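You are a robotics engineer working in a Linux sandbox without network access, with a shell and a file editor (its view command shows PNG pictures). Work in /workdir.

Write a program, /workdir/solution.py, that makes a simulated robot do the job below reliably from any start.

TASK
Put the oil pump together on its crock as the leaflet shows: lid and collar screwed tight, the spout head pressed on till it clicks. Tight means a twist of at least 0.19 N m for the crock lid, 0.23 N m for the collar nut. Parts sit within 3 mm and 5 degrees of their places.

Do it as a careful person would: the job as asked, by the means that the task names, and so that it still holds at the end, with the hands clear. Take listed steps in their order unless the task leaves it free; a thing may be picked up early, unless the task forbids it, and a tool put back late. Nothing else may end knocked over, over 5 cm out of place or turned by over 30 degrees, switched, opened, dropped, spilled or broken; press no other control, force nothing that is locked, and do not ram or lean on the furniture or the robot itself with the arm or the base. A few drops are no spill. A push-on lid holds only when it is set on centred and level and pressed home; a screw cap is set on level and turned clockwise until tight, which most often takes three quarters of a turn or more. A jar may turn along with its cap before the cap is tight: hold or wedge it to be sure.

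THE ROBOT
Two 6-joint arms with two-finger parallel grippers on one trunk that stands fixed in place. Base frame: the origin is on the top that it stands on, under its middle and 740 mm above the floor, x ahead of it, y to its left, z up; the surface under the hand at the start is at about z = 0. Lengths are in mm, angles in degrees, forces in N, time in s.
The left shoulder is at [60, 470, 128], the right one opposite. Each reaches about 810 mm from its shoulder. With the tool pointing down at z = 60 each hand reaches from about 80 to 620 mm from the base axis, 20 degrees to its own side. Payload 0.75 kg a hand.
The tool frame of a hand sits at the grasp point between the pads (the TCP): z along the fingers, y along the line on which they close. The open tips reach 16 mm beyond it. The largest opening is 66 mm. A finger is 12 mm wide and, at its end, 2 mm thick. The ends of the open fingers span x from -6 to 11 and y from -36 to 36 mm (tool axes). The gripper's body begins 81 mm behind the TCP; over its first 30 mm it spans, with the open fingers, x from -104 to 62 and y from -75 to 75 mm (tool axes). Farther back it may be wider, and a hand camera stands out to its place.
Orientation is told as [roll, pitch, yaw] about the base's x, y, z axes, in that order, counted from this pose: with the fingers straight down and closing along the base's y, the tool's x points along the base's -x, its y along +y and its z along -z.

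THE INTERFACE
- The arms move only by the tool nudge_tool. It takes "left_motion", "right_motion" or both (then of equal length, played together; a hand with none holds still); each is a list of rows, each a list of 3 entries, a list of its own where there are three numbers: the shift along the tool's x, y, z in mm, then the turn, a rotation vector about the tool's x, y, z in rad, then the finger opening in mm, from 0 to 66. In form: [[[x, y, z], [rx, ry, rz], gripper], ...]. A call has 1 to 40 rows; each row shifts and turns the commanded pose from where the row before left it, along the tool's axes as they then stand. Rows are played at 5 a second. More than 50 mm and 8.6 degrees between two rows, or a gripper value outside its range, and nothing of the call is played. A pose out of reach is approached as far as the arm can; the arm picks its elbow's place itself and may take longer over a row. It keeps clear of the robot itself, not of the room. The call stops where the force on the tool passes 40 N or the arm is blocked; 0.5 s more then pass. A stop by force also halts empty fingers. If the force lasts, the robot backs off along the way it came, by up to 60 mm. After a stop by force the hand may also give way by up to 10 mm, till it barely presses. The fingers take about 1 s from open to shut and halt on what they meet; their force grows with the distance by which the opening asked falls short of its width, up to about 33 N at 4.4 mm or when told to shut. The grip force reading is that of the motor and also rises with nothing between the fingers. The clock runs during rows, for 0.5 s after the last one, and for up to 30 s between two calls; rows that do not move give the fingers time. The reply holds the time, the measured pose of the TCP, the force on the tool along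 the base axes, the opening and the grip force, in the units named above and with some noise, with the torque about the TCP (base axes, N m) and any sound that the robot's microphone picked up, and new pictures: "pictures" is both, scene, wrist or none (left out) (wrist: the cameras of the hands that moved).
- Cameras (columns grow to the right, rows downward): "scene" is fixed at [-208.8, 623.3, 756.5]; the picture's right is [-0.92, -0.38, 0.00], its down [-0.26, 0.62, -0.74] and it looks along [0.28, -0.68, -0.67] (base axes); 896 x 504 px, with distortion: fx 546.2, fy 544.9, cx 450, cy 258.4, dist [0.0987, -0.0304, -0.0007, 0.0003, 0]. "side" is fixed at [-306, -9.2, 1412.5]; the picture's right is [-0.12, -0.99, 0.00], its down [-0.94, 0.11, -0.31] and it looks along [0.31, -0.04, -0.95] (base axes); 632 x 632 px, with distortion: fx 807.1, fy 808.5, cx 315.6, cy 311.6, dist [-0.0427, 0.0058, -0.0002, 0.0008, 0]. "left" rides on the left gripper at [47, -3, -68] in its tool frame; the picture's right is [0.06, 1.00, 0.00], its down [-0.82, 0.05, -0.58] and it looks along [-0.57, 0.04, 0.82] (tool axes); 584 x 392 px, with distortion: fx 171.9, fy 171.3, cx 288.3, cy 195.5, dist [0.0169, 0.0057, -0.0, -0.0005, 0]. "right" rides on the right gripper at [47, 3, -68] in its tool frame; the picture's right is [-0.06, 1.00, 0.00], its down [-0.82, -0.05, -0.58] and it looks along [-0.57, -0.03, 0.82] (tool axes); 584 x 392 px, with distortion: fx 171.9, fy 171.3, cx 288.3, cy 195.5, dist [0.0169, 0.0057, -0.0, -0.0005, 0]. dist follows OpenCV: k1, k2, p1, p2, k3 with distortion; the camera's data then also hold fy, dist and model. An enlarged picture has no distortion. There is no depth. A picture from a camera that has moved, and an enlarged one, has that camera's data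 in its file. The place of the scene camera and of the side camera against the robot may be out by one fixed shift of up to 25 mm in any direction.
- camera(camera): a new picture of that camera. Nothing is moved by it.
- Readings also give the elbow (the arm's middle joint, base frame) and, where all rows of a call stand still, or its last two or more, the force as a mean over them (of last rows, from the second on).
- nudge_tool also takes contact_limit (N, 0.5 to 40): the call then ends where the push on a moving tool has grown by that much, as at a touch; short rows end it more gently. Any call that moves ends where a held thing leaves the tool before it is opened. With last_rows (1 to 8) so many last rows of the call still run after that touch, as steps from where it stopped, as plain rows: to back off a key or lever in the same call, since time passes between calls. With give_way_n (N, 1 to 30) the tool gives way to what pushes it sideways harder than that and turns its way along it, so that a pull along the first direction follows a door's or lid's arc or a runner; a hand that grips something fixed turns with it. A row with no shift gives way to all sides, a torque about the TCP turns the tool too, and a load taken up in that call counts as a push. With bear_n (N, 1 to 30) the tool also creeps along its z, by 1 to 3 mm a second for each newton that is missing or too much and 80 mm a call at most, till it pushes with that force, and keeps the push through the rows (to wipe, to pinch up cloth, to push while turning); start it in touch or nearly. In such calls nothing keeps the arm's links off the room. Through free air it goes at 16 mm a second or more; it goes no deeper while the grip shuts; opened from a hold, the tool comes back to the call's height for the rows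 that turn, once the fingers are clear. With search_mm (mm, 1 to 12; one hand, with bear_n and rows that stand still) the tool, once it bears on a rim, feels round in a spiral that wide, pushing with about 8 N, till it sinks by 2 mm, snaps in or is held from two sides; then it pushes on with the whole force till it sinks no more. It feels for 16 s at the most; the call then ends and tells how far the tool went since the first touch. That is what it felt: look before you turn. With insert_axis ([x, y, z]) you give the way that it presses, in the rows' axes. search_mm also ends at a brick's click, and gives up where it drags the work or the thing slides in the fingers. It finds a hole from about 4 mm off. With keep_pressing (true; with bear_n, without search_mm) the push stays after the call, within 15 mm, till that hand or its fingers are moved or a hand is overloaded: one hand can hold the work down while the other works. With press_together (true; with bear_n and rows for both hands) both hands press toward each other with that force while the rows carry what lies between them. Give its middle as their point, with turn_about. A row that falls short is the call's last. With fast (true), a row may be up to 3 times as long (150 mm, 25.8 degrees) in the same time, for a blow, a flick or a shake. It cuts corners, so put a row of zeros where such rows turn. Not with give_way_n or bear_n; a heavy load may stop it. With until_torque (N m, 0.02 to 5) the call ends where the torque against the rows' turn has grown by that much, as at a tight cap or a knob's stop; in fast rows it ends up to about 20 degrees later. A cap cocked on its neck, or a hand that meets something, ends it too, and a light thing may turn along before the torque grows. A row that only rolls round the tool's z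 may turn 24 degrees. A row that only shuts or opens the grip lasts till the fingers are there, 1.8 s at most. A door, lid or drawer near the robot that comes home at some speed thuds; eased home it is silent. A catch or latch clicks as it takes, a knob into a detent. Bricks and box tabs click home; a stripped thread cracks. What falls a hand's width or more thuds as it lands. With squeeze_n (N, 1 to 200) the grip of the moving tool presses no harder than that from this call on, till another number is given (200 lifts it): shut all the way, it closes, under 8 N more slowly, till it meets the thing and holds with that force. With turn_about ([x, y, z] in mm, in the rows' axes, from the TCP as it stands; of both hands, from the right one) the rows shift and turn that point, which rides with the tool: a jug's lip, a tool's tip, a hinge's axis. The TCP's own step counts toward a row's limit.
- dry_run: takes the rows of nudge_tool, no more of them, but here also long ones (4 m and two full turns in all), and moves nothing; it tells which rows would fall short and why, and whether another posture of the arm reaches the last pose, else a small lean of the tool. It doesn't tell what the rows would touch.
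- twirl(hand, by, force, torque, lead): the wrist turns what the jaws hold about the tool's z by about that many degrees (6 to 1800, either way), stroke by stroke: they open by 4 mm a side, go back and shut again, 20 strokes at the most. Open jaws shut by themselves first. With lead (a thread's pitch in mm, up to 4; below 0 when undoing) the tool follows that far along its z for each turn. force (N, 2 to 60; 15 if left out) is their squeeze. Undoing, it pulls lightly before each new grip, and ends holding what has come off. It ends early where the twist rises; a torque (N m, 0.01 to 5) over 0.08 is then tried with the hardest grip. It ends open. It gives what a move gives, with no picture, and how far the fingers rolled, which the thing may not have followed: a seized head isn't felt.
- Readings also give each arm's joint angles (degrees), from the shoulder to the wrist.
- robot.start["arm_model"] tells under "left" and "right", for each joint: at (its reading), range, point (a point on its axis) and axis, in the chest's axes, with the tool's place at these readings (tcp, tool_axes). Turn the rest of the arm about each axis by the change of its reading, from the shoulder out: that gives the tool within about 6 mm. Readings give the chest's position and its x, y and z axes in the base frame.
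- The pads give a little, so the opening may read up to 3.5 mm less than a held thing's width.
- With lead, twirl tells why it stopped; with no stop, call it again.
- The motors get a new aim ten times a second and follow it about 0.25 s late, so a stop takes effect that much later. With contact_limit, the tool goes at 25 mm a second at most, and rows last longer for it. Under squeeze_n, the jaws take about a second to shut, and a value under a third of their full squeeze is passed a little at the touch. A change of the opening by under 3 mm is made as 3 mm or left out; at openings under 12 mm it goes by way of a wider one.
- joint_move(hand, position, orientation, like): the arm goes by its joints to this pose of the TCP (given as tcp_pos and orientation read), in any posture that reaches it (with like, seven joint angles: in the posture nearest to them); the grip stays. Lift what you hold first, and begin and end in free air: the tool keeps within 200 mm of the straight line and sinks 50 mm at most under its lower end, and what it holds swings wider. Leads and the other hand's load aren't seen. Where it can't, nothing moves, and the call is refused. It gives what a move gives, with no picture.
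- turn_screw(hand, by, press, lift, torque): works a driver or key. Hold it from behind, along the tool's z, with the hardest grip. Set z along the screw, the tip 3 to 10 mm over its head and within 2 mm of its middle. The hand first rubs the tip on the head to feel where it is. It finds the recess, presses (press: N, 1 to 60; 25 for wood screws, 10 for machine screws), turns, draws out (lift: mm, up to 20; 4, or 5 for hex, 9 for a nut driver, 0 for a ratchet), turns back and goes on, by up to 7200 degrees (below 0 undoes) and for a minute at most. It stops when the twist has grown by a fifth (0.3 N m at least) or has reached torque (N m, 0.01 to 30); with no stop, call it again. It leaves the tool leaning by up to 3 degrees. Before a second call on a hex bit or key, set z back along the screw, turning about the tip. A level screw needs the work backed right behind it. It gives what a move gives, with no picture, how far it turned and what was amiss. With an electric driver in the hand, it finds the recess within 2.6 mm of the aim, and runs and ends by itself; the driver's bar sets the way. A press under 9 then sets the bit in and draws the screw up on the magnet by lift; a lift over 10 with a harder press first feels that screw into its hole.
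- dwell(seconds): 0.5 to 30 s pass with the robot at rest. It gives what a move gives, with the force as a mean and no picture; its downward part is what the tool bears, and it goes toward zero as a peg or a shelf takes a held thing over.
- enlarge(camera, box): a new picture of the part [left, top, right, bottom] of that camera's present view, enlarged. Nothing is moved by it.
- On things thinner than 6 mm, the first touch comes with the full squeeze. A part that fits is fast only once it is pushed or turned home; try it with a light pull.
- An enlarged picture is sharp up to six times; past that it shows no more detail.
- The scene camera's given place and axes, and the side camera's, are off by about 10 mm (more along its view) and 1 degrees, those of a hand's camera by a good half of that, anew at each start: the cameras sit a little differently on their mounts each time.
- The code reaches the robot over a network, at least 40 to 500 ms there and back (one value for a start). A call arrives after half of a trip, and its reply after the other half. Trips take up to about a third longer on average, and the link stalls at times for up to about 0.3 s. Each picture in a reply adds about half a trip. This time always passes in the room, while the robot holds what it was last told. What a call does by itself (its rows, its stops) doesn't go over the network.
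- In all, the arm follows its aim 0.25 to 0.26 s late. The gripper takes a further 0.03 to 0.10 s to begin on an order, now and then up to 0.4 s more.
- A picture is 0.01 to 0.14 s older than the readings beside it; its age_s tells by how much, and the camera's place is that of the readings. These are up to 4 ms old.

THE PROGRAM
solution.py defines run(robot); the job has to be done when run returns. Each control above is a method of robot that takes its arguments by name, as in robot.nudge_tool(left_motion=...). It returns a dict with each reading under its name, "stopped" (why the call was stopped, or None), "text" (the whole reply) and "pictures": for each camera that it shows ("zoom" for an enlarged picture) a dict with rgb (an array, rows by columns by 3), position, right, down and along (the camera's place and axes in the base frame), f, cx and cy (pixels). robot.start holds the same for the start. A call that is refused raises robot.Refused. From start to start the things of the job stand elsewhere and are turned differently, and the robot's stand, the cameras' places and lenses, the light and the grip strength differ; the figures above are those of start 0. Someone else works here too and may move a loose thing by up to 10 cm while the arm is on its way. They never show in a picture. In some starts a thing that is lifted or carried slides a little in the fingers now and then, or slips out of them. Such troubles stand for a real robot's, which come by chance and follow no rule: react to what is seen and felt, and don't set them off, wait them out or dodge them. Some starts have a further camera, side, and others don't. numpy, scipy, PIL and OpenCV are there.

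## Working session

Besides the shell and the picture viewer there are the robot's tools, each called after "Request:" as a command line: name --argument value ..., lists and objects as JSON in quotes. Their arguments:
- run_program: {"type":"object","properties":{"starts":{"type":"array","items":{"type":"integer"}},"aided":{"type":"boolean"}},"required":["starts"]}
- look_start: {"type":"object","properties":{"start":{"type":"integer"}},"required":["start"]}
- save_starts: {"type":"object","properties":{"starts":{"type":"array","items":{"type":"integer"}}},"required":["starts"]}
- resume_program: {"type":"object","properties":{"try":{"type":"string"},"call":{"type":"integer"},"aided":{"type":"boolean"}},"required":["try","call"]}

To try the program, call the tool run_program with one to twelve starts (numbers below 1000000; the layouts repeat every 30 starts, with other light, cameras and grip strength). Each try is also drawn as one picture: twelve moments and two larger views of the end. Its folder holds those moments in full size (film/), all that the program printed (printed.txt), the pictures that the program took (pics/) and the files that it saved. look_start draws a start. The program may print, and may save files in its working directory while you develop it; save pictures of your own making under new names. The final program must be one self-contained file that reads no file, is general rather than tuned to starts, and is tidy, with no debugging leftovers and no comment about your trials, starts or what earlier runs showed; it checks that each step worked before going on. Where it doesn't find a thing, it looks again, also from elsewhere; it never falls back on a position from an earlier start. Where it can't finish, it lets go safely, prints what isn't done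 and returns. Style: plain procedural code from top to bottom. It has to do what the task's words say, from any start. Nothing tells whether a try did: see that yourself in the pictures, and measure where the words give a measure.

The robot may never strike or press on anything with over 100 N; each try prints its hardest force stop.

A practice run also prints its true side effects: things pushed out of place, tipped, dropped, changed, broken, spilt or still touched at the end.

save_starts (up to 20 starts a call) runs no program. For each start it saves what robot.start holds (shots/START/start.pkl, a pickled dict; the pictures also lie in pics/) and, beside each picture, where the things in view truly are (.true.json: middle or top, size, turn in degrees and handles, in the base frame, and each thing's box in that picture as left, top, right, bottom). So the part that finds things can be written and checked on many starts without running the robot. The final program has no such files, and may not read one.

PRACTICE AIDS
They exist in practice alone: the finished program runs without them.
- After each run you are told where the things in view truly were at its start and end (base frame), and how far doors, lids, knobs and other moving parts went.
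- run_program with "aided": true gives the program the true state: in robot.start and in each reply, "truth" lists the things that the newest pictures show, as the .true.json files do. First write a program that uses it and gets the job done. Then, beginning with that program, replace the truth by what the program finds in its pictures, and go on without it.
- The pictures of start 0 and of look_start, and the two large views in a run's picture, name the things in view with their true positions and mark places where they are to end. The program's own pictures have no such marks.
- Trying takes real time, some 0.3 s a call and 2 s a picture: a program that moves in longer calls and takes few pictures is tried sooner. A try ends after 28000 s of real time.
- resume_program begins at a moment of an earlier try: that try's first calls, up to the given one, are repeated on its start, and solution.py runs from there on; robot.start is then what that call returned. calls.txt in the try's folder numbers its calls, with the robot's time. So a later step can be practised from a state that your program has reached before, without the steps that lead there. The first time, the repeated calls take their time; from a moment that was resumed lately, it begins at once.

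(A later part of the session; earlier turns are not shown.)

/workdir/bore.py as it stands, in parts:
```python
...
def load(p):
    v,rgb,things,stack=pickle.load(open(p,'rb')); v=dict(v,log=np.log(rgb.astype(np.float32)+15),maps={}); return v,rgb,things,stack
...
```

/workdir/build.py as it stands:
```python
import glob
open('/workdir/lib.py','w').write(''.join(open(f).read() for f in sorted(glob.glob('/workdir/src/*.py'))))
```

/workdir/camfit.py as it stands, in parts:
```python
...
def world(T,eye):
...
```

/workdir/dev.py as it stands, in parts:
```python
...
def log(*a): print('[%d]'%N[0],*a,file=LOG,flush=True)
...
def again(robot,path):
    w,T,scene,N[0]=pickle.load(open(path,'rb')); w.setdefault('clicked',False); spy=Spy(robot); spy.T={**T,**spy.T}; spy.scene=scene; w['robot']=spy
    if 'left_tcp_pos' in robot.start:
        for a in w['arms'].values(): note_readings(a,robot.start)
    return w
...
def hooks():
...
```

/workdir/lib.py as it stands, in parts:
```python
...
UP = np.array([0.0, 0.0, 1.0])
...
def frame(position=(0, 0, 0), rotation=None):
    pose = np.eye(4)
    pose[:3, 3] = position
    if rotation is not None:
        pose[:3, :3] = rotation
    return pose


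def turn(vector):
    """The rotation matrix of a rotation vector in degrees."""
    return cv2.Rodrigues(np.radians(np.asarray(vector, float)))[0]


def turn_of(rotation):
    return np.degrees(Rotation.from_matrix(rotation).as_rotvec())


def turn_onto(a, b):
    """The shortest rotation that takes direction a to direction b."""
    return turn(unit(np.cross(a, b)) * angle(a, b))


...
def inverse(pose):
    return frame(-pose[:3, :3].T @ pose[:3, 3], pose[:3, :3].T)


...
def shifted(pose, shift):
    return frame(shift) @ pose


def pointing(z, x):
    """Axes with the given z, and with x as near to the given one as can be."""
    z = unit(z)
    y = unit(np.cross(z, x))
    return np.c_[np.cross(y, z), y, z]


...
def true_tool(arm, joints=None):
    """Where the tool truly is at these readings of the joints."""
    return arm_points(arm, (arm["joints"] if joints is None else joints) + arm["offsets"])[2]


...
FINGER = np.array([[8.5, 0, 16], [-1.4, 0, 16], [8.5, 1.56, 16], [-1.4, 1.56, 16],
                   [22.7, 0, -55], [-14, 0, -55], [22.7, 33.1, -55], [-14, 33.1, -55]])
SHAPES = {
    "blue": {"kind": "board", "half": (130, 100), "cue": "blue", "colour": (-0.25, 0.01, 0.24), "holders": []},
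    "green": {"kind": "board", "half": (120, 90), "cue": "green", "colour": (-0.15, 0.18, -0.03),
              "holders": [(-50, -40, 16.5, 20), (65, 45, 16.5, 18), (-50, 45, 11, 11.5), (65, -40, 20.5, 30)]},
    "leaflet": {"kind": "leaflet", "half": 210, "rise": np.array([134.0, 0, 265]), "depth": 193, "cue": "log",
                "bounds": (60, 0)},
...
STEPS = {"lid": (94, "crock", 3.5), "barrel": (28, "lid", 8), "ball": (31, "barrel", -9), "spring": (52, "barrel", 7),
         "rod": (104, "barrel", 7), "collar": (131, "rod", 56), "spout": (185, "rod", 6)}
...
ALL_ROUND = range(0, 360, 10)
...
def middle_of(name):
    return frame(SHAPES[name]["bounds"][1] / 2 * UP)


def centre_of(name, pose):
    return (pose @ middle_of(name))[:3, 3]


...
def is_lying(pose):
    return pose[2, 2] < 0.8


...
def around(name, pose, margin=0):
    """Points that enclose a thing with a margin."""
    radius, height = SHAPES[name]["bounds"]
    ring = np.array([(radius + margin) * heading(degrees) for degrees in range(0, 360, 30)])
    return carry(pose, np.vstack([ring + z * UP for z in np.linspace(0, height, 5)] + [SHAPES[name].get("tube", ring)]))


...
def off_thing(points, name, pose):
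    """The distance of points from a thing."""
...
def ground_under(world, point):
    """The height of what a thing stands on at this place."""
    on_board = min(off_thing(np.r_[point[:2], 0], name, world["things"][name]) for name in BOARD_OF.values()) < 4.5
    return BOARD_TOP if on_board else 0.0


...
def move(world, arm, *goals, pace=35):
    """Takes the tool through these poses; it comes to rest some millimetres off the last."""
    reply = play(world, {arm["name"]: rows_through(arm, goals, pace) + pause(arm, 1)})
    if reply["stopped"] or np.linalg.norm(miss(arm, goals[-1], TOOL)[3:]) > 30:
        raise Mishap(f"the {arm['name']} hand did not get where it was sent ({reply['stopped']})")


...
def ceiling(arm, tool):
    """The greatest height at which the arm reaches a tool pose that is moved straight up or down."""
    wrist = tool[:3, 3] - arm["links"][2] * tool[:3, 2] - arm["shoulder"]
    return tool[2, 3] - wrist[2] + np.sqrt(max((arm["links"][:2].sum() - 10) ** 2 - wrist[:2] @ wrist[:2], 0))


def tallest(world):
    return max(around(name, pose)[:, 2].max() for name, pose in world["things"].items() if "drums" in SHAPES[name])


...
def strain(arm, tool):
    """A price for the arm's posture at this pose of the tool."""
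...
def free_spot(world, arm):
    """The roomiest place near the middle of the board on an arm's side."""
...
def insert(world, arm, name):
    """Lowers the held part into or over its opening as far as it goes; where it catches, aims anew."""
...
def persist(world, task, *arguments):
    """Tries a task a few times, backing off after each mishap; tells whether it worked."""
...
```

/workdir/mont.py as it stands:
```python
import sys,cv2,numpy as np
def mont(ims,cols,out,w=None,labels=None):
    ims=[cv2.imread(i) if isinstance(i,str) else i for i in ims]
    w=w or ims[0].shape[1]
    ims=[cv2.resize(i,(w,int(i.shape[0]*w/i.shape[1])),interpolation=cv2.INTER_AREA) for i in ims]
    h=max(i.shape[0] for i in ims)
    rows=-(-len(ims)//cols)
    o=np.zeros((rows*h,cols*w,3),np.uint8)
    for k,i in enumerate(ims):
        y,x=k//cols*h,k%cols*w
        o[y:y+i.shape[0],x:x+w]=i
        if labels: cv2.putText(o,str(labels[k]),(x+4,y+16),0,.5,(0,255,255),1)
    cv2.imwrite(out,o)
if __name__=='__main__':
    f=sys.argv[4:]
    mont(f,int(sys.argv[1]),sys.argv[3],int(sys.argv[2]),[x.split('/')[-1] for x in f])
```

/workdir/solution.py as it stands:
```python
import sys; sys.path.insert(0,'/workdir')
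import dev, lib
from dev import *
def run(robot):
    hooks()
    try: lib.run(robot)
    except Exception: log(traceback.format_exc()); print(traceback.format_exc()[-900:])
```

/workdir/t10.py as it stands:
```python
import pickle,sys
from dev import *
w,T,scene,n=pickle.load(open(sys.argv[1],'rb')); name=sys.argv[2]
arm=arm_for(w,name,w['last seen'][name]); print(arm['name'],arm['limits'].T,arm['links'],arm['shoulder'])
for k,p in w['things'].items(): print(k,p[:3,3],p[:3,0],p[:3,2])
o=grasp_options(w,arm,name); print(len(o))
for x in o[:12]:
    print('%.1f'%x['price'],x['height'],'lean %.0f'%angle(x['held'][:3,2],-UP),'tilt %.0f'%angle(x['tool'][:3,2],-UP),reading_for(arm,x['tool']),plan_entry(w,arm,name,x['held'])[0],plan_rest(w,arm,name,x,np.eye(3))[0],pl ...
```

View /workdir/v/a.png

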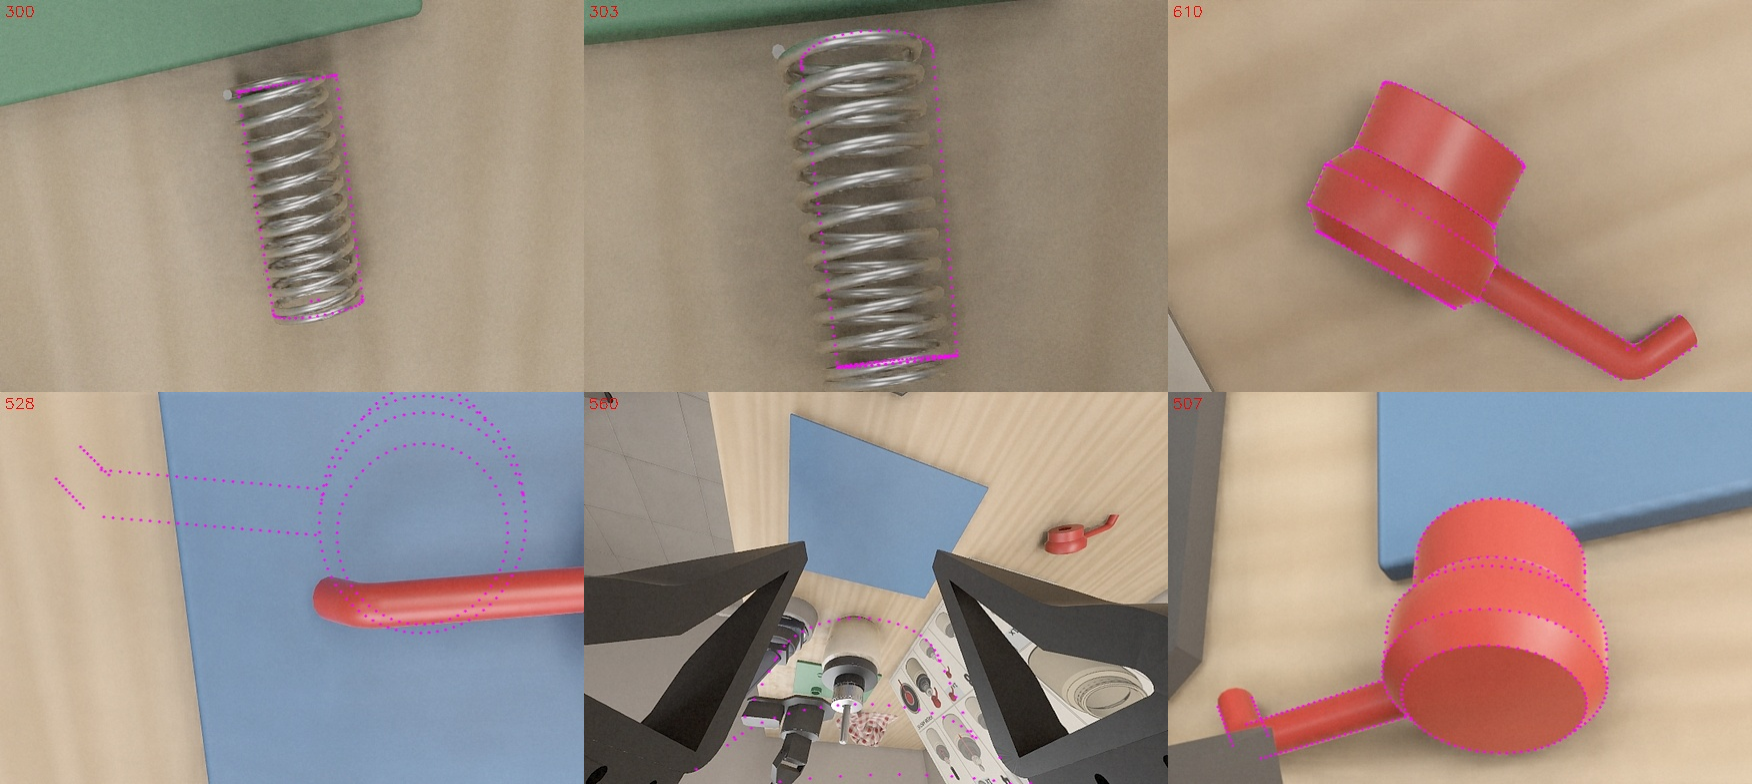

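```bash
cd /workdir && cat > ed.py <<'E'
import glob
def sub(old,new,count=1):
    hits=[f for f in sorted(glob.glob('/workdir/src/*.py')) if old in open(f).read()]
    assert len(hits)==1,(len(hits),old[:70])
    s=open(hits[0]).read(); assert s.count(old)==count,(s.count(old),old[:70])
    open(hits[0],'w').write(s.replace(old,new))
E
python - <<'E'
from ed import sub
sub('''        deviations = [0.01, 0.01, 3, 8, 8, 1]
    elif name in''','''        deviations = [0.01, 0.01, 3, 8, 8, 1]
    elif name == "spring" and is_lying(pose):
        deviations, centre = [0.01, 0.01, 4, 5, 5, 0.1], centre_of(name, pose)
        centre[2] = ground_under(world, centre) + SHAPES[name]["bounds"][0]
        pose = frame(centre, pointing(pose[:3, 2] * [1, 1, 0], UP)) @ inverse(middle_of(name))
    elif name in''')
sub('''One that can only stand level is held to the ground.''','''One that can only be level is held to the ground.''')
sub('''(24.5, 11, 44, 4)]}''','''(24.5, 11, 44, 4), (7, 11, 35.4, 10)]}''')
sub('''def travel(world, arm, goal):
    """Takes the hand and its load up, across above everything, and down to a pose."""
    hanging = np.linalg.norm(around(arm["load"]["name"], arm["load"]["held"]), axis=1).max() if arm["load"] else 20
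    height = max(210, tallest(world) + hanging + 30)
    corners = [shifted(pose, max(min(height, ceiling(arm, pose)) - pose[2, 3], 0) * UP) for pose in (true_tool(arm), goal)]
    move(world, arm, *corners, goal, pace=25 if arm["load"] else 35)
''','''def raised(arm, tool, height):
    """A tool pose lifted to a height, or as near as the arm reaches; it leans less if the wrist needs that."""
    options = []
    for share in (0, 0.3, 0.6, 1):
        pose = frame(tool[:3, 3], turn(share * turn_of(turn_onto(tool[:3, 2], -UP))) @ tool[:3, :3])
        pose = shifted(pose, max(min(height, ceiling(arm, pose)) - pose[2, 3], 0) * UP)
        options.append((max(strain(arm, pose), 6) + share, pose))
    return min(options, key=lambda option: option[0])[1] if height > tool[2, 3] + 20 else options[0][1]


def travel(world, arm, goal):
    """Takes the hand and its load up, across above everything, and down to a pose."""
    ends = true_tool(arm), goal
    points = around(arm["load"]["name"], arm["load"]["held"]) if arm["load"] else FINGER
    hanging = max(-(points @ pose[2, :3]).min() for pose in ends)
    for extra in range(0, 200, 30):
        corners = [raised(arm, pose, max(210, tallest(world) + hanging + 32) + extra) for pose in ends]
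        line = np.linspace(corners[0][:3, 3], corners[1][:3, 3], 20)
        if off_thing(line - hanging * UP, "leaflet", world["things"]["leaflet"]).min() > (60 if arm["load"] else 45):
            break
    move(world, arm, *corners, goal, pace=25 if arm["load"] else 35)
''')
sub('''    near = world["last seen"][name]
    for pose in guesses''','''    near = world["last seen"][name]
    if near[2] > 90:
        world["things"].pop(name, None)
    for pose in guesses''')
sub('''    """How to set a part down on the board with this attitude, in any yaw; gives a price and the part's pose."""
    poses = np.array([frame(rotation=turn([0, 0, yaw]) @ attitude) @ inverse(middle_of(name)) for yaw in ALL_ROUND])''',
'''    """How to set a part down on the board with this attitude, a lying one turned well round; gives a price and its pose."""
    yaws = range(90, 181, 10) if is_lying(attitude) else ALL_ROUND
    poses = np.array([frame(rotation=turn([0, 0, yaw]) @ attitude) @ inverse(middle_of(name)) for yaw in yaws])''')
sub('''        if is_lying(pose) and np.linalg.norm(centre_of(name, pose) - free_spot(world, arm)) > 40:''','''        if is_lying(pose):''')
E
python build.py && python t10.py runs/028_start5/w_spout_612.pkl spout | tail -13
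```

```text
crock [140.1 -23.4   1.5] [ 1. -0. -0.] [ 0. -0.  1.]
lid [140.3 -23.   96.5] [-1.  0.  0.] [ 0. -0.  1.]
barrel [140.1 -22.   29.8] [-1.  0.  0.] [ 0. -0.  1.]
ball [140.2 -23.4  32.5] [-1.  0.  0.] [ 0. -0.  1.]
spring [140.3 -23.4  53.5] [-1.  0.  0.] [ 0. -0.  1.]
rod [140.2 -23.8 106.4] [-1.  0.  0.] [0. 0. 1.]
collar [140.1 -23.4 132.5] [-1.  0.  0.] [0. 0. 1.]
spout [386.7 302.4  19.7] [ 0.8  0.6 -0.2] [ 0.6 -0.8  0.2]
4
41.6 7 lean 96 tilt 22 [ 17.1  10.8 119.8  26.6  47.2 -57.3] 400.0 1835.1655540184786 1.003278976012878
44.1 7 lean 96 tilt 18 [ 22.2   7.1 124.1  16.4  37.3 -45.9] 400.0 1835.165554018479 0.9808237815552472
44.6 7 lean 96 tilt 28 [ 12.8  15.6 115.   32.6  57.5 -63.9] 400.0 1835.1655540184768 0.9365830609760513
54.4 7 lean 96 tilt 37 [  9.5  21.2 109.9  36.5  67.7 -67.8] 400.0 1835.165554018479 0.9057401167783988
```

```bash
cd /workdir && cat > res.py <<'E'
import sys
# usage: python res.py STEPS run/w_file ...   (STEPS: how many steps to go on for)
open('/workdir/solution.py','w').write('''import sys; sys.path.insert(0,'/workdir')
import dev, lib
from dev import *
FILES=%r
def run(robot):
    def gap(f):
        w=pickle.load(open('/workdir/runs/'+f+'.pkl','rb'))[0]
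        return sum(np.linalg.norm(a['read'][:3,3]+a['bias']-robot.start[h+'_tcp_pos']) for h,a in w['arms'].items())
    f=min(FILES,key=gap); print(f,'%%.1f'%%gap(f)); hooks(); w=again(robot,'/workdir/runs/'+f+'.pkl')
    names=list(lib.STEPS); names=names[names.index(f.split('_')[-2]):][:%d]
    try:
        for n in names:
            if not lib.persist(w,lib.mount,n): print('FAILED',n); break
        lib.persist(w,lib.retire)
    except Exception: log(traceback.format_exc()); print(traceback.format_exc()[-900:])
'''%(sys.argv[2:],int(sys.argv[1])))
E
python res.py 1 028_start6/w_spring_298 028_start15/w_spout_502 028_start5/w_spout_612
```

```text
(no output)
```

Request:
resume_program --try "028_start6" --call 298 --aided true

```text
start 6: the program ran to its end; ended at 497 s after 68 calls; force stops 0; side effects: none; picture: runs/029_start6/film.png
truly, at the start (base frame, mm): pump barrel middle [-23.0, -339.0, 15.0], turned -84.0 degrees; valve ball middle [136.0, -155.0, 9.0], turned -104.0 degrees; pump spring middle [63.0, -150.0, 11.0], turned 7.0 degrees; piston rod middle [115.0, -307.0, 56.0], turned -84.0 degrees; crock lid middle [175.0, 123.0, 30.0], turned 108.0 degrees; collar nut middle [82.0, 238.0, 19.0], turned -81.0 degrees; spout head middle [228.0, 364.0, 17.0], turned 72.0 degrees; oil pump leaflet middle [436.0, -57.0, 133.0], turned -89.0 degrees; stoneware crock middle [187.0, -20.0, 54.0], turned -90.0 degrees; green drying board middle [160.0, -262.0, 15.0], turned -84.0 degrees; blue drying board middle [125.0, 227.0, 4.0], turned -86.0 degrees
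truly, at the end (base frame, mm): pump barrel middle [192.0, -21.0, 88.0], turned -144.0 degrees; valve ball middle [192.0, -21.0, 40.0], turned 75.0 degrees; pump spring middle [192.0, -20.0, 78.0], turned -114.0 degrees; piston rod middle [115.0, -307.0, 56.0], turned -84.0 degrees; crock lid middle [191.0, -21.0, 117.0], turned 51.0 degrees; collar nut middle [82.0, 238.0, 19.0], turned -81.0 degrees; spout head middle [228.0, 364.0, 17.0], turned 72.0 degrees; green drying board middle [160.0, -262.0, 15.0], turned -84.0 degrees; blue drying board middle [125.0, 227.0, 4.0], turned -86.0 degrees; stoneware crock middle [191.0, -21.0, 54.0], turned -95.0 degrees; oil pump leaflet middle [436.0, -57.0, 133.0], turned -89.0 degrees; napkin middle [362.0, -571.0, 16.0], its own corners [[402.0, -603.0, 1.0], [350.0, -662.0, 16.0], [258.0, -541.0, 1.0], [460.0, -445.0, 1.0]], 34% lying open
028_start6/w_spring_298 0.3
Mishap: the spring did not stay where it was put.
```

Request:
resume_program --try "028_start15" --call 502 --aided true

```text
start 15: the program ran to its end; ended at 822 s after 53 calls; force stops 0; side effects: none; picture: runs/030_start15/film.png
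truly, at the start (base frame, mm): pump barrel middle [270.0, -368.0, 60.0], turned -165.0 degrees; valve ball middle [74.0, -178.0, 17.0], turned -29.0 degrees; pump spring middle [232.0, -205.0, 34.0], turned -90.0 degrees; piston rod middle [117.0, -290.0, 56.0], turned -90.0 degrees; crock lid middle [213.0, 167.0, 31.0], turned 19.0 degrees; collar nut middle [32.0, 178.0, 17.0], turned -153.0 degrees; spout head middle [2.0, 305.0, 15.0], turned -131.0 degrees; oil pump leaflet middle [439.0, -17.0, 133.0], turned -95.0 degrees; stoneware crock middle [187.0, -20.0, 54.0], turned -90.0 degrees; green drying board middle [167.0, -250.0, 15.0], turned -90.0 degrees; blue drying board middle [169.0, 221.0, 4.0], turned -86.0 degrees
truly, at the end (base frame, mm): pump barrel middle [190.0, -21.0, 88.0], turned -36.0 degrees; valve ball middle [190.0, -21.0, 40.0], turned -41.0 degrees; pump spring middle [190.0, -21.0, 78.0], turned -70.0 degrees; piston rod middle [190.0, -22.0, 152.0], turned -50.0 degrees; crock lid middle [190.0, -21.0, 117.0], turned -74.0 degrees; collar nut middle [190.0, -21.0, 142.0], turned -11.0 degrees; spout head middle [160.0, -21.0, 201.0], turned -90.0 degrees; green drying board middle [166.0, -252.0, 15.0], turned -90.0 degrees; blue drying board middle [169.0, 221.0, 4.0], turned -86.0 degrees; stoneware crock middle [190.0, -21.0, 54.0], turned -92.0 degrees; napkin middle [362.0, -571.0, 16.0], its own corners [[403.0, -603.0, 1.0], [351.0, -662.0, 16.0], [258.0, -541.0, 1.0], [460.0, -445.0, 1.0]], 34% lying open; oil pump leaflet middle [439.0, -17.0, 133.0], turned -95.0 degrees
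028_start15/w_spout_502 0.5
Mishap: the left hand did not get where it was sent (None).
```

Request:
resume_program --try "028_start5" --call 612 --aided true

```text
start 5: the program ran to its end; ended at 1075 s after 158 calls; force stops 1, the hardest at 40 N; side effects: none; picture: runs/031_start5/film.png
truly, at the start (base frame, mm): pump barrel middle [27.0, -328.0, 68.0], turned 167.0 degrees; valve ball middle [15.0, -154.0, 9.0], turned 102.0 degrees; pump spring middle [237.0, -151.0, 26.0], turned 72.0 degrees; piston rod middle [79.0, -298.0, 56.0], turned -92.0 degrees; crock lid middle [177.0, 220.0, 31.0], turned -90.0 degrees; collar nut middle [218.0, 107.0, 17.0], turned 53.0 degrees; spout head middle [6.0, 273.0, 25.0], turned -113.0 degrees; oil pump leaflet middle [378.0, 11.0, 133.0], turned -90.0 degrees; stoneware crock middle [137.0, -20.0, 54.0], turned -90.0 degrees; green drying board middle [130.0, -260.0, 15.0], turned -92.0 degrees; blue drying board middle [117.0, 220.0, 4.0], turned -90.0 degrees
truly, at the end (base frame, mm): pump barrel middle [139.0, -22.0, 88.0], turned -156.0 degrees; valve ball middle [139.0, -22.0, 40.0], turned 60.0 degrees; pump spring middle [138.0, -22.0, 78.0], turned 102.0 degrees; piston rod middle [138.0, -22.0, 152.0], turned -91.0 degrees; crock lid middle [138.0, -22.0, 117.0], turned -62.0 degrees; collar nut middle [138.0, -22.0, 142.0], turned -159.0 degrees; spout head middle [36.0, -129.0, 18.0], turned -45.0 degrees; green drying board middle [130.0, -260.0, 15.0], turned -92.0 degrees; blue drying board middle [117.0, 220.0, 4.0], turned -90.0 degrees; napkin middle [312.0, -571.0, 16.0], its own corners [[352.0, -603.0, 1.0], [300.0, -662.0, 16.0], [208.0, -541.0,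 1.0], [410.0, -445.0, 1.0]], 34% lying open; stoneware crock middle [138.0, -22.0, 54.0], turned -92.0 degrees; oil pump leaflet middle [378.0, 11.0, 133.0], turned -90.0 degrees
028_start5/w_spout_612 0.7
Mishap: the spout slipped out of the fingers.
Mishap: the spout did not stay where it was put.
Mishap: there is no room to grasp the spout.
Mishap: there is no room to grasp the spout.
Mishap: there is no room to grasp the spout.
Mishap: there is no room to grasp the spout.
FAILED spout
```

```bash
cd /workdir; for r in 029_start6 030_start15; do grep -v "(fit)" runs/$r/trace.txt | cut -c1-200 | head -70; echo; done
```

```text
[298] KEPT w_spring_298
[298] ===== spring
[300]   fit spring [-0.  -0.  -5.  -1.3  0.1 -0.2] 0.55 at [  67.9 -178.5   11.3]
[300]   score spring 1 0.71 [  67.9 -178.5   11.3] tilt 90
[301] plan spring price 19.5 rest None depth 11 lean 72 tilt 18 44 47 [ 86.9  -4.8 142.3   7.1  25.8  -6.1] 2.2s
[303]   fit spring [-0.  -0.   4.6  2.  -0.3  0.5] 0.78 at [  71.9 -178.7   12. ]
[303]   score spring 1 0.92 [  71.9 -178.7   12. ] tilt 90
[306]   settle 3 [ -3.3   5.3 -19.2] -> [ 0.6 -0.3  0.4 -0.1  0.7 -4.4]
[312]   glide True 61->31 now 32.4 lag [ 2.1  0.   0.4 -0.6 -0.5  1.1] lat 1.4 Fz [5, 5, 6, 6, 4, 5]
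[315]   glide True 31->23 now 22.3 lag [-0.7 -0.4 -0.2] lat 2.9 Fz [1, 2, 3]
[316]   settle 1 [2.8 0.5 0.2] -> [ 0.1 -0.1  0.4 -0.1 -0.6  0.2]
[317]   grip 0 -> 22.1 17.4
[321]   glide True 24->48 now 47.9 lag [ 1.3 -0.3  0.  -0.3] lat 1.3 Fz [-8, -8, -9, -6]
[324]   settle 2 [-2.8 -1.6 17.3] -> [ 0.1  0.3 -0.2 -0.8  0.6  0.8]
[325]   fit spring [ 0.6 -1.2 -0.1 -1.9 -0.7  1. ] 0.78 at [217.7 -37.2 162.3]
[325]   fit crock+lid+barrel [-0.  -0.  -0.   1.6 -0.2  4.2] 0.78 at [199.  -24.8  33.7]
[325]   fit barrel [ 0.   0.  -0.   1.1 -0.5 -0.5] 0.52 at [197.9 -24.3  33.2]
[328]   settle 3 [23.  -1.4  2.8] -> [-0.3  0.   0.2  0.7  0.7 -2.3]
[329]   fit spring [ 0.4 -0.4 -1.1 -0.1 -0.5  0.5] 0.68 at [199.3 -24.2 157.1]
[329]   fit barrel [-0.   0.   0.  -0.5  1.2 -2.3] 0.71 at [198.4 -25.5  31. ]
[335]   settle 6 [-0.4  1.6 -0.3] -> [ 0.1 -0.2 -0.   0.7  0.4 -0.2]
[341]   glide True 158->143 now 142.7 lag [ 2.2  3.2  0.7 -1.9 -0.1 -0.3] lat 1.1 Fz [1, 2, 2, 3, 0, 0]
[347]   glide True 143->116 now 116.9 lag [ 0.7  2.   0.9 -0.9 -1.2  1. ] lat 1.3 Fz [2, 4, 4, 4, 3, 4]
[348]   grip 47 -> 47.3 0.1
[353]   glide True 162->192 now 192.5 lag [ 5.5  1.7  0.8 -0.3 -0.2] lat 0.4 Fz [-4, -6, -6, -7, -7]
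[355]   fit crock+lid+barrel [ 0.  -0.  -0.  -2.2  0.6 -4. ] 0.73 at [196.6 -25.1  27. ]
[357]   settle 1 [  2.1  -1.6 -10.1] -> [-0.3  0.1 -0.  -0.2 -0.2 -0.2]
[358]   fit barrel [ 0.   0.  -0.  -1.6  0.   3.4] 0.88 at [198.2 -25.1  30.4]
[358]   bore 0.59
[358]   on_stack spring False [ 0.  -0.1  0.   0.5 -0.3 64. ]
[358]   truth spring [192.0, -20.0, 78.0] yaw -114.0 tilt 180 [52.0, 104.0] {}
[358]   EXC Mishap('the spring did not stay where it was put')
[358]   truth spring [192.0, -20.0, 78.0] yaw -114.0 tilt 180 [52.0, 104.0] {}
[358]   truth crock [191.0, -21.0, 54.0] yaw -95.0 tilt 0 [0.0, 108.0] {}
[359]   grip 66 -> 66.0 0.1
[360] KEPT w_spring_360
[360] ===== spring
[362]   fit crock+lid+barrel [ 0.  -0.  -0.  -0.1  0.4 -0. ] 0.75 at [196.9 -25.   27. ]
[364]   settle 1 [  2.6  -2.8 -10.7] -> [-0.4 -0.2 -0.   0.5  0.4 -0.6]
[365]   fit barrel [-0.   0.  -0.  -1.5  0.2  3.3] 0.88 at [198.4 -25.1  30.2]
[365]   bore 0.48
[365]   on_stack spring True [0. 0. 0. 0. 0. 0.]
[365]   truth spring [192.0, -20.0, 78.0] yaw -114.0 tilt 180 [52.0, 104.0] {}
[365]   truth spring [192.0, -20.0, 78.0] yaw -114.0 tilt 180 [52.0, 104.0] {}
[365]   truth crock [191.0, -21.0, 54.0] yaw -95.0 tilt 0 [0.0, 108.0] {}

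[502] KEPT w_spout_502
[502] ===== spout
[504]   fit spout [-0.5  0.5  0.  -0.6 -2.3  1. ] 0.76 at [ 19.9 274.6  18.1]
[504]   score spout 1 1.04 [ 19.9 274.6  18.1] tilt 78
[505] plan spout price 18.0 rest None depth 11 lean 36 tilt 45 24.5 66 [130.8  13.8 127.5 -22.8  79.  -43. ] 0.5s
[507]   fit spout [ 0.2  0.3 -0.2 -2.4  0.2  1.5] 0.83 at [ 17.5 274.8  19.5]
[507]   score spout 1 1.21 [ 17.5 274.8  19.5] tilt 78
[508]   settle 1 [  1.8   4.6 -13.8] -> [ 0.2  0.2 -0.2  0.7 -0.  -3.2]
[514]   glide True 59->36 now 36.0 lag [ 0.1 -0.6  0.8  0.8 -0.2 -0.1] lat 0.7 Fz [1, 2, 3, 4, 5, 4]
[517]   glide True 36->31 now 30.6 lag [-0.2  0.2  0.1] lat 0.7 Fz [1, 2, 4]
[517]   settle 0 [ 0.   0.  -0.1] -> [-0.  -0.1  0.1  0.   0.  -0.1]
[518]   grip 0 -> 42.3 25.3
[522]   glide True 30->54 now 53.9 lag [ 0.6 -0.   0.6 -0.2] lat 2.0 Fz [-7, -7, -7, -6]
[524]   settle 1 [ 2.2 -0.2 13.5] -> [-0.1  0.  -0.6 -0.6 -0.2  0.7]
[525]   fit spout [ 0.8  6.6 -3.2 -2.5  0.5 -1.1] 0.80 at [173.5 -48.5 220.2]
[525]   fit crock+lid+barrel+rod+collar [-0.  -0.  -0.  -0.6  0.8  0.2] 0.73 at [189.6 -21.6 133.9]
[525]   fit rod [ 0.1  0.2  0.  -0.1 -0.1 -1.3] 0.74 at [190.6 -20.9 106.9]
[536]   settle 11 [15.1 27.6 12.1] -> [-0.3 -0.3 -1.1  0.3 -0.4  1. ]
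[537]   fit spout [-0.1 -0.  -0.1 -0.  -0.   0. ] 0.78 at [188.4 -20.2 209.8]
[537]   settle 0 [ 0.3 -0.3  1.1] -> [-0.3 -0.3 -0.9  0.3 -0.3  1.1]
[543]   glide True 209->194 now 197.0 lag [ 0.3  0.2 -0.7  0.7  1.9  3.1] lat 1.7 Fz [3, 2, 2, 4, 6, 6]
[544]   glide True 194->192 now 193.2 lag [1.7] lat 0.5 Fz [3]
[545]   bear 8 [190.5 -18.  224.4] [ 2.  -3.5 10.7] False
[546]   bear 11 [190.4 -18.1 224.1] [ 1.5 -1.8 14.9] False
[547]   bear 14 [190.2 -18.2 223.4] [ 2.7 -4.6 18.7] False
[548]    !! None heard: snap
[548]   bear 17 [190.6 -18.4 219.2] [ 3.6 -2.8 23. ] True
[549]    !! None left hand out of reach, approached as far as the arm can: row 1 (row 1: the arm can't take that pose from this posture; short by 0.0 mm and 3.0 degrees)
[549]   grip 66 -> 66.0 0.1
[550]   EXC Mishap('the left hand did not get where it was sent (None)')
[550]   truth spout [160.0, -21.0, 201.0] yaw -90.0 tilt 1 [184.0, 219.0] {}
[550]   truth crock [190.0, -21.0, 54.0] yaw -92.0 tilt 0 [0.0, 108.0] {}
[551]   grip 66 -> 66.0 0.1
[552] KEPT w_spout_552
[552] ===== spout
[554]   fit crock+lid+barrel+rod+collar [-0.  -0.  -0.   1.  -0.9 -0.2] 0.58 at [190.2 -22.2 133.7]
[554]   fit crock+lid+barrel+rod+collar+spout [-0.  -0.1  0.   1.4  0.3  2.1] 0.51 at [190.3 -21.1 190. ]
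[554]   fit crock+lid+barrel+rod+collar+spout [-0.  -0.   0.   1.  -0.8  0.6] 0.54 at [190.2 -22.1 196.5]
[554]   fit spout [ 1.2  0.8  3.8  0.5 -1.   0.3] 0.76 at [189.7 -21.3 188.1]
[554]   fit spout [ 1.1  0.9  4.2  0.4 -1.  -3.6] 0.79 at [189.8 -21.3 188.1]
[554]   fit crock+lid+barrel+rod+collar [-0.  -0.   0.   0.  -0.   0.1] 0.70 at [190.2 -22.2 133.8]
[554]   on_stack spout True [-1.2 -0.8  0.1 -0.4  1.   0.2]
[554]   truth spout [160.0, -21.0, 201.0] yaw -90.0 tilt 1 [184.0, 219.0] {}
[554]   truth spout [160.0, -21.0, 201.0] yaw -90.0 tilt 1 [184.0, 219.0] {}
[554]   truth crock [190.0, -21.0, 54.0] yaw -92.0 tilt 0 [0.0, 108.0] {}
```

```bash
cd /workdir && grep -v "(fit)\|settle\|score spout [3]" runs/031_start5/trace.txt | cut -c1-220 | head -90
```

```text
[612] KEPT w_spout_612
[612] ===== spout
[614]   fit spout [ 0.3  0.1 -0.1 -0.1 -0.  -0.3] 0.83 at [386.7 302.4  19.5]
[614]   score spout 1 1.17 [386.7 302.4  19.5] tilt 78
[615] plan spout price 72.5 rest 0.2 depth 11 lean 96 tilt 21 7 59.4 [ 17.3  10.9 119.6  26.1  47.3 -56.9] 0.5s
[617]   fit spout [ 1.  -0.1  0.1  0.3 -0.1  0.3] 0.83 at [386.9 302.3  20. ]
[617]   score spout 1 1.11 [386.9 302.3  20. ] tilt 79
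[624]   glide True 70->40 now 40.4 lag [ 0.9  0.3 -0.9  0.5 -0.   0.3] lat 1.4 Fz [5, 4, 3, 5, 4, 4]
[627]   glide True 40->33 now 32.4 lag [-0.8 -0.2 -0.3] lat 1.6 Fz [4, 4, 3]
[629]   grip 0 -> 34.9 30.0
[633]   glide True 32->56 now 55.9 lag [ 3.  -0.1 -0.1 -0.3] lat 2.1 Fz [-8, -8, -8, -7]
[636]   fit spout [ 0.2  0.3  0.1  0.5  0.2 -0.1] 0.79 at [104.9 182.4  72.1]
[642]   glide True 59->35 now 34.6 lag [ 1.2  0.1  0.2 -0.5] lat 0.8 Fz [4, 4, 4, 4]
[648]   glide True 35->25 now 26.7 lag [-0.4 -0.4  0.7  0.4  0.3  1.6] lat 0.9 Fz [5, 3, 4, 4, 5, 12]
[649]   grip 59.4 -> 59.9 0.0
[654]   glide True 36->66 now 65.6 lag [ 2.  -0.1  0.6  0.2  0. ] lat 2.3 Fz [-7, -6, -7, -7, -8]
[656]   fit spout [-0.7 -0.2  0.2 -0.1  0.   0.1] 0.84 at [ 99.3 186.   27. ]
[656]   score spout 1 1.16 [ 99.3 186.   27. ] tilt 79
[657] plan spout price 39.0 rest 1.0 depth 11 lean 36 tilt 45 24.5 66 [ 103.4  -17.5  164.4 -105.9   26.3  156.1] 0.9s
[659]   fit spout [-0.4  0.1  0.3  0.7 -0.  -0.2] 0.88 at [100.  186.   26.9]
[659]   score spout 1 1.24 [100.  186.   26.9] tilt 79
[668]   glide True 69->47 now 58.8 lag [ 7.3  9.7 12.3 14.4 17.4 19.8] lat 3.8 Fz [1, -1, 1, 0, 0, 0]
[671]   glide True 47->41 now 53.5 lag [19.6 18.8 18.7] lat 1.7 Fz [0, 0, 1]
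[681]   grip 0 -> 42.5 29.8
[685]   glide True 42->66 now 56.2 lag [-0.3  4.4  6.1  9.4] lat 2.1 Fz [-4, -5, -6, -3]
[686]    !! stopped in row 6 (left hand): the held thing left the tool; the commanded pose is now the measured one stopped in row 6 (left hand): the held thing left the tool; the commanded pose is now the measured one
[686]   EXC Mishap('the spout slipped out of the fingers')
[686]   truth spout [103.0, 293.0, 25.0] yaw 39.0 tilt 180 [8.0, 41.0] {}
[686]   truth crock [138.0, -21.0, 54.0] yaw -92.0 tilt 0 [0.0, 108.0] {}
[687]   grip 16.0 -> 16.0 0.1
[688] KEPT w_spout_688
[688] ===== spout
[696]   fit spout [ 0.5  3.4 -0.2  0.3 -0.2 -5.3] 0.74 at [125.7 267.2  -6.1]
[696]   score spout 1 1.10 [125.7 267.2  -6.1] tilt 2
[697] plan spout price 11.6 rest None depth 11 lean 0 tilt 2 24.5 66 [ 70.8 -13.  146.4  -0.9  46.9  57.1] 1.1s
[699]   fit spout [-2.1 -2.2  0.  -0.1 -0.3 10.4] 0.51 at [126.2 266.3   4.3]
[699]   score spout 1 0.87 [126.2 266.3   4.3] tilt 4
[707]   glide True 80->48 now 47.4 lag [ 0.1 -0.3 -0.2  0.7  0.6 -0.3] lat 1.2 Fz [5, 5, 4, 5, 5, 5]
[710]   glide True 48->40 now 39.3 lag [-0.4  0.3 -0.5] lat 0.6 Fz [5, 5, 5]
[711]   grip 0 -> 40.7 29.7
[715]   glide True 39->63 now 62.1 lag [ 0.9  0.2 -0.5  0.7] lat 2.6 Fz [-8, -8, -7, -8]
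[719]   fit spout [ 2.8  6.9  2.6 -1.   0.3 -1.7] 0.46 at [165.9  -4.5 217.1]
[719]   fit spout [ 1.7 -2.5  1.9 -1.1  0.2 -1.7] 0.47 at [165.3  -4.2 217.1]
[719]   fit spout [-1.6 -5.4 -1.7 -1.5  0.3 10.8] 0.52 at [166.3  -0.5 197.5]
[719]   fit crock+lid+barrel+rod+collar [ 0.  -0.   0.   0.2  1.  -0.4] 0.84 at [140.3 -22.3 132.2]
[719]   fit rod [-0.4  0.4  0.  -0.4 -0.3  0.4] 0.82 at [140.8 -22.5 106.5]
[728]   fit spout [-0.1  0.5 -0.1 -0.2 -0.   0.1] 0.52 at [141.2 -22.2 206.1]
[735]   glide True 208->193 now 192.6 lag [-0.7 -0.1 -2.   2.2 -4.  -0.8] lat 0.7 Fz [-9, -8, -10, -10, 10, 9]
[736]   glide True 193->190 now 190.4 lag [0.3] lat 0.8 Fz [8]
[737]   bear 8 [140.1 -21.4 236.3] [  2.3 -18.8  14.7] False
[738]   bear 11 [140.2 -20.2 236.2] [ -0.3 -16.1  18.2] False
[739]   bear 14 [139.9 -19.6 236.1] [-0.1 -6.6 18. ] False
[740]   bear 17 [139.8 -18.7 235.9] [  0.3 -11.6  25.6] False
[741]   bear 20 [139.9 -18.8 236. ] [-0.7  3.8 18.9] False
[742]    !! stopped in row 10 (left hand): the force on the tool passed its limit at 40 N (the readings are from after the stop); the commanded pose is now the measured one stops so far: 1, the hardest at 40 N | stopped 
[742]   bear 23 [139.9 -18.9 235.9] [ 0.2 -0.2  1.6] False
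[743]   bear 26 [139.3 -17.6 235.8] [-0.6 -8.1 35.7] False
[744]   grip 66 -> 66.1 0.0
[747]   fit crock+lid+barrel+rod+collar [-0.   0.  -0.  -0.4 -1.3 -0.1] 0.78 at [140.1 -23.2 132.1]
[747]   fit crock+lid+barrel+rod+collar+spout [-0.  -0.   0.   0.1 -0.8  4.9] 0.45 at [140.6 -22.8 191.1]
[747]   fit crock+lid+barrel+rod+collar+spout [ 0.   0.   0.  -0.3 -1.1  2.2] 0.51 at [140.2 -23.1 196.4]
[747]   fit spout [ 3.5  2.1 -1.6 -0.7  2.3 -3.4] 0.20 at [140.5 -25.6 182.7]
[747]   on_stack spout False [0.4 0.1 0.1 1.  1.2 4.3]
[747]   truth spout [36.0, -129.0, 18.0] yaw -45.0 tilt 78 [-11.0, 48.0] {}
[747]   EXC Mishap('the spout did not stay where it was put')
[747]   truth spout [36.0, -129.0, 18.0] yaw -45.0 tilt 78 [-11.0, 48.0] {}
[747]   truth crock [138.0, -22.0, 54.0] yaw -92.0 tilt 0 [0.0, 108.0] {}
[747] KEPT w_spout_747
[747] ===== spout
[749]   fit crock+lid+barrel+rod+collar [-0.   0.  -0.  -0.4 -0.5 -0.1] 0.78 at [140.1 -23.2 132. ]
[749]   fit crock+lid+barrel+rod+collar+spout [ 0.   0.   0.  -0.2 -0.3  2.7] 0.52 at [140.2 -23.1 188.7]
[749]   fit spout [ 3.7  2.6 -1.4 -0.9  2.  -2.6] 0.19 at [140.6 -25.4 183.3]
[749]   on_stack spout False [0.4 0.1 0.1 1.1 1.3 4.4]
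[749]   truth spout [36.0, -129.0, 18.0] yaw -45.0 tilt 78 [-11.0, 48.0] {}
[757]   fit spout [-0.7  1.  -0.  -0.4 -2.4 -3.7] 0.81 at [  63.5 -108.2   19.2]
[757]   score spout 1 1.12 [  63.5 -108.2   19.2] tilt 78
[757]   EXC Mishap('there is no room to grasp the spout')
[757]   truth spout [36.0, -129.0, 18.0] yaw -45.0 tilt 78 [-11.0, 48.0] {}
[757]   truth crock [138.0, -22.0, 54.0] yaw -92.0 tilt 0 [0.0, 108.0] {}
[758]   grip 66 -> 66.1 0.2
[759] KEPT w_spout_759
[759] ===== spout
[761]   fit spout [-0.  -0.   0.   0.1 -0.1 -0. ] 0.81 at [  63.6 -108.2   19.2]
[761]   score spout 1 1.11 [  63.6 -108.2   19.2] tilt 78
[761]   EXC Mishap('there is no room to grasp the spout')
[761]   truth spout [36.0, -129.0, 18.0] yaw -45.0 tilt 78 [-11.0, 48.0] {}
[761]   truth crock [138.0, -22.0, 54.0] yaw -92.0 tilt 0 [0.0, 108.0] {}
[762]   grip 66 -> 66.1 0.1
[763] KEPT w_spout_763
[763] ===== spout
```

```bash
cd /workdir && grep -H "bore" runs/02[6-9]*/trace.txt | awk '{print $1,$2,$3,$4}' | tr '\n' ';'; python - <<'E'
import pickle
from dev import *
f=open('runs/030_start15/plays.pkl','rb')
while True:
    try: n,rows,k,b,a,s=pickle.load(f)
    except EOFError: break
    if 544<=n<=552: print(n,len(rows['left']),{x:k[x] for x in k if x!='insert_axis'},np.sum([r[0] for r in rows['left']],0),b['left'][1][:3,3],a['left'][1][:3,3],a['left'][0],a['left'][2])
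E
cat pics.py; cat bore.py
```

```text
runs/026_start3/trace.txt:[401] bore 0.61 ;runs/026_start3/trace.txt:[476] bore 0.33 ;runs/028_start15/trace.txt:[260] bore 0.81 ;runs/028_start15/trace.txt:[320] bore 0.38 ;runs/028_start3/trace.txt:[266] bore 0.61 ;runs/028_start3/trace.txt:[324] bore 0.28 ;runs/028_start5/trace.txt:[266] bore 0.71 ;runs/028_start5/trace.txt:[334] bore 0.37 ;runs/028_start6/trace.txt:[298] bore 0.76 ;runs/029_start6/trace.txt:[358] bore 0.59 ;runs/029_start6/trace.txt:[365] bore 0.48 ;544 2 {} [3.5 0.4 3.7] [191.6 -17.5 226.9] [191.2 -17.  223.2] [ 62.3  11.5  85.9  38.9  61.7 -71.5] [-2.5  2.8  3. ]
545 10 {'bear_n': 8} [0. 0. 0.] [191.2 -17.  223.2] [191.1 -18.1 222.5] [ 62.3  11.4  86.4  39.3  60.8 -72.1] [ 2.  -3.5 10.7]
546 10 {'bear_n': 11} [0. 0. 0.] [191.1 -18.1 222.5] [191.  -18.2 222.2] [ 62.3  11.2  86.9  39.8  60.3 -72.7] [ 1.5 -1.8 14.9]
547 10 {'bear_n': 14} [0. 0. 0.] [191.  -18.2 222.2] [190.8 -18.2 221.5] [ 62.3  11.   87.6  40.3  59.5 -73.3] [ 2.7 -4.6 18.7]
548 10 {'bear_n': 17} [0. 0. 0.] [190.8 -18.2 221.5] [191.2 -18.4 217.3] [ 62.2  11.   88.5  41.   58.5 -74.3] [ 3.6 -2.8 23. ]
549 3 {'squeeze_n': 200} [0. 0. 0.] [191.2 -18.4 217.3] [191.2 -18.3 217.7] [ 62.1  11.   88.5  41.1  58.6 -74.2] [-2.5  5.2 -2.5]
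550 5 {} [-24.4   2.4 -25.1] [191.2 -18.3 217.7] [191.7 -14.4 215.6] [ 61.8  11.   88.6  40.9  59.8 -74. ] [-1.9  0.8 -6.6]
551 3 {'squeeze_n': 200} [0. 0. 0.] [191.7 -14.4 215.6] [191.8 -14.5 216.1] [ 61.7  11.   88.6  41.   59.7 -74. ] [-1.3  0.3 -6.1]
552 5 {} [-24.2   1.8 -25.4] [191.8 -14.5 216.1] [193.  -15.3 248.2] [ 61.7  10.6  82.9  38.7  64.6 -69.2] [-0.2 -0.9 -6.8]
import sys,cv2
from mont import mont
ims=[]; run=None
for a in sys.argv[2:]:
    if '_' in a: run=a; continue
    ims.append(cv2.resize(cv2.imread('runs/%s/s/%04d.jpg'%(run,int(a))),(584,392)))
c=int(sys.argv[1]); mont(ims,c,'v/a.png',min(584,1760//c))
import sys,pickle,glob
from dev import *
def load(p):
    v,rgb,things,stack=pickle.load(open(p,'rb')); v=dict(v,log=np.log(rgb.astype(np.float32)+15),maps={}); return v,rgb,things,stack
if __name__=='__main__':
    ims=[]
    for run in sys.argv[1:]:
        for p in sorted(glob.glob(f'runs/{run}/views/*.pkl')):
            v,rgb,things,stack=load(p)
            if 'barrel' in stack and 'rod' not in stack:
                B=things['barrel']; eye=eye_pose(v)
                if np.linalg.norm((eye[:3,3]-B[:3,3])[:2])>22: continue
                u=project(v,carry(inverse(eye),carry(B,[[0,0,120]])))[0].astype(int)
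                c=cv2.getRectSubPix(rgb,(150,150),tuple(map(float,u)))[...,::-1].copy()
                cv2.putText(c,p[-8:-4]+' '+stack[-1],(2,12),0,.4,(0,0,255),1); ims.append(cv2.resize(c,None,fx=2.2,fy=2.2)); print(p,stack[-1],eye[:3,3]-B[:3,3])
    while len(ims)%3: ims.append(ims[0]*0)
    cv2.imwrite('v/a.png',np.vstack([np.hstack(ims[i:i+3]) for i in range(0,len(ims),3)]))
```

```bash
cd /workdir && python - <<'E'
import pickle
from dev import *
for run in ('028_start3','028_start5','031_start5'):
    f=open('runs/%s/plays.pkl'%run,'rb'); P=[]
    while True:
        try: P.append(pickle.load(f))
        except EOFError: break
    for i,(n,rows,k,b,a,s) in enumerate(P):
        if i>=2 and 'bear_n' in P[i-2][2] and 'squeeze_n' in P[i-1][2]:
            h=list(rows)[0]
            print(run,n,'bear',P[i-2][2]['bear_n'],'z %.1f F %.0f'%(P[i-2][4][h][1][2,3],P[i-2][4][h][2][2]),'open z %.1f F %.0f'%(P[i-1][4][h][1][2,3],P[i-1][4][h][2][2]),'asked %.0f'%np.linalg.norm(np.sum([r[0] for r in rows[h]],0)),'got',a[h][1][:3,3]-b[h][1][:3,3])
E
grep -n "^54[5-9]\|^55[0-2]" runs/030_start15/calls.txt | cut -c1-400; tail -8 runs/030_start15/calls.txt | cut -c1-300; python bore.py 028_start3 028_start5 028_start6 029_start6 028_start15 | cut -c1-90
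```

```text
028_start3 109 bear 5 z 131.7 F 11 open z 132.0 F 2 asked 12 got [1.3 2.6 1.2]
028_start3 121 bear 5 z 128.2 F 17 open z 128.4 F 11 asked 12 got [4.5 5.1 0.3]
028_start3 138 bear 16 z 127.5 F 17 open z 128.2 F 13 asked 35 got [ 2.8  4.5 22.8]
028_start3 479 bear 5 z 152.5 F 10 open z 152.4 F 2 asked 12 got [ 0.   1.  -0.3]
028_start3 488 bear 5 z 151.3 F 17 open z 141.8 F 2 asked 12 got [-0.7  2.   7.2]
028_start3 505 bear 16 z 146.2 F 13 open z 146.1 F 1 asked 35 got [ 0.3 -1.2 23.7]
028_start3 562 bear 17 z 208.7 F 23 open z 189.5 F 3 asked 35 got [-0.8  1.4 30.2]
028_start5 116 bear 5 z 133.7 F 5 open z 132.1 F 2 asked 12 got [2.5 2.1 6.7]
028_start5 128 bear 5 z 128.6 F 16 open z 128.7 F 12 asked 12 got [5.7 5.1 1.5]
028_start5 143 bear 16 z 127.7 F 22 open z 128.4 F 15 asked 35 got [ 3.1  4.4 17.6]
028_start5 483 bear 5 z 155.1 F 12 open z 150.2 F 5 asked 12 got [-0.2  1.7  5.9]
028_start5 493 bear 5 z 150.9 F 8 open z 147.5 F 3 asked 12 got [-0.2  1.4  7.7]
028_start5 505 bear 16 z 149.3 F 18 open z 139.8 F 4 asked 35 got [ 0.1  0.5 28.1]
031_start5 745 bear 26 z 233.2 F 36 open z 206.1 F 5 asked 35 got [-0.3  0.4 31. ]
545:545 799.7 s nudge_tool
546:546 802.4 s nudge_tool
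547:547 805.0 s nudge_tool
548:548 807.6 s nudge_tool
549:549 809.6 s nudge_tool
550:550 811.2 s nudge_tool
551:551 812.5 s nudge_tool
552:552 814.1 s nudge_tool
548 807.6 s nudge_tool
549 809.6 s nudge_tool
550 811.2 s nudge_tool
551 812.5 s nudge_tool
552 814.1 s nudge_tool
553 817.5 s nudge_tool
554 817.6 s enlarge
555 821.6 s nudge_tool
runs/028_start3/views/0266.pkl barrel [ -7.4   1.3 258.4]
runs/028_start3/views/0324.pkl ball [ -7.2   2.5 258.1]
runs/028_start5/views/0266.pkl barrel [  1.6  -1.3 262.9]
runs/028_start5/views/0296.pkl ball [ -2.8 -20.1 265.5]
runs/028_start5/views/0334.pkl ball [  1.3  -1.3 263.8]
runs/028_start5/views/0361.pkl spring [  0.  -17.1 302.2]
runs/028_start6/views/0298.pkl barrel [ -1.2   5.4 258.5]
runs/029_start6/views/0358.pkl ball [ -0.2   5.  259.3]
runs/029_start6/views/0365.pkl ball [ -0.6   5.5 259.5]
runs/028_start15/views/0260.pkl barrel [ -3.6  -2.9 251. ]
runs/028_start15/views/0287.pkl ball [ -1.5 -20.9 258.4]
runs/028_start15/views/0320.pkl ball [ -4.6  -3.5 254.2]
runs/028_start15/views/0345.pkl spring [ 13.8 -14.3 292. ]
```

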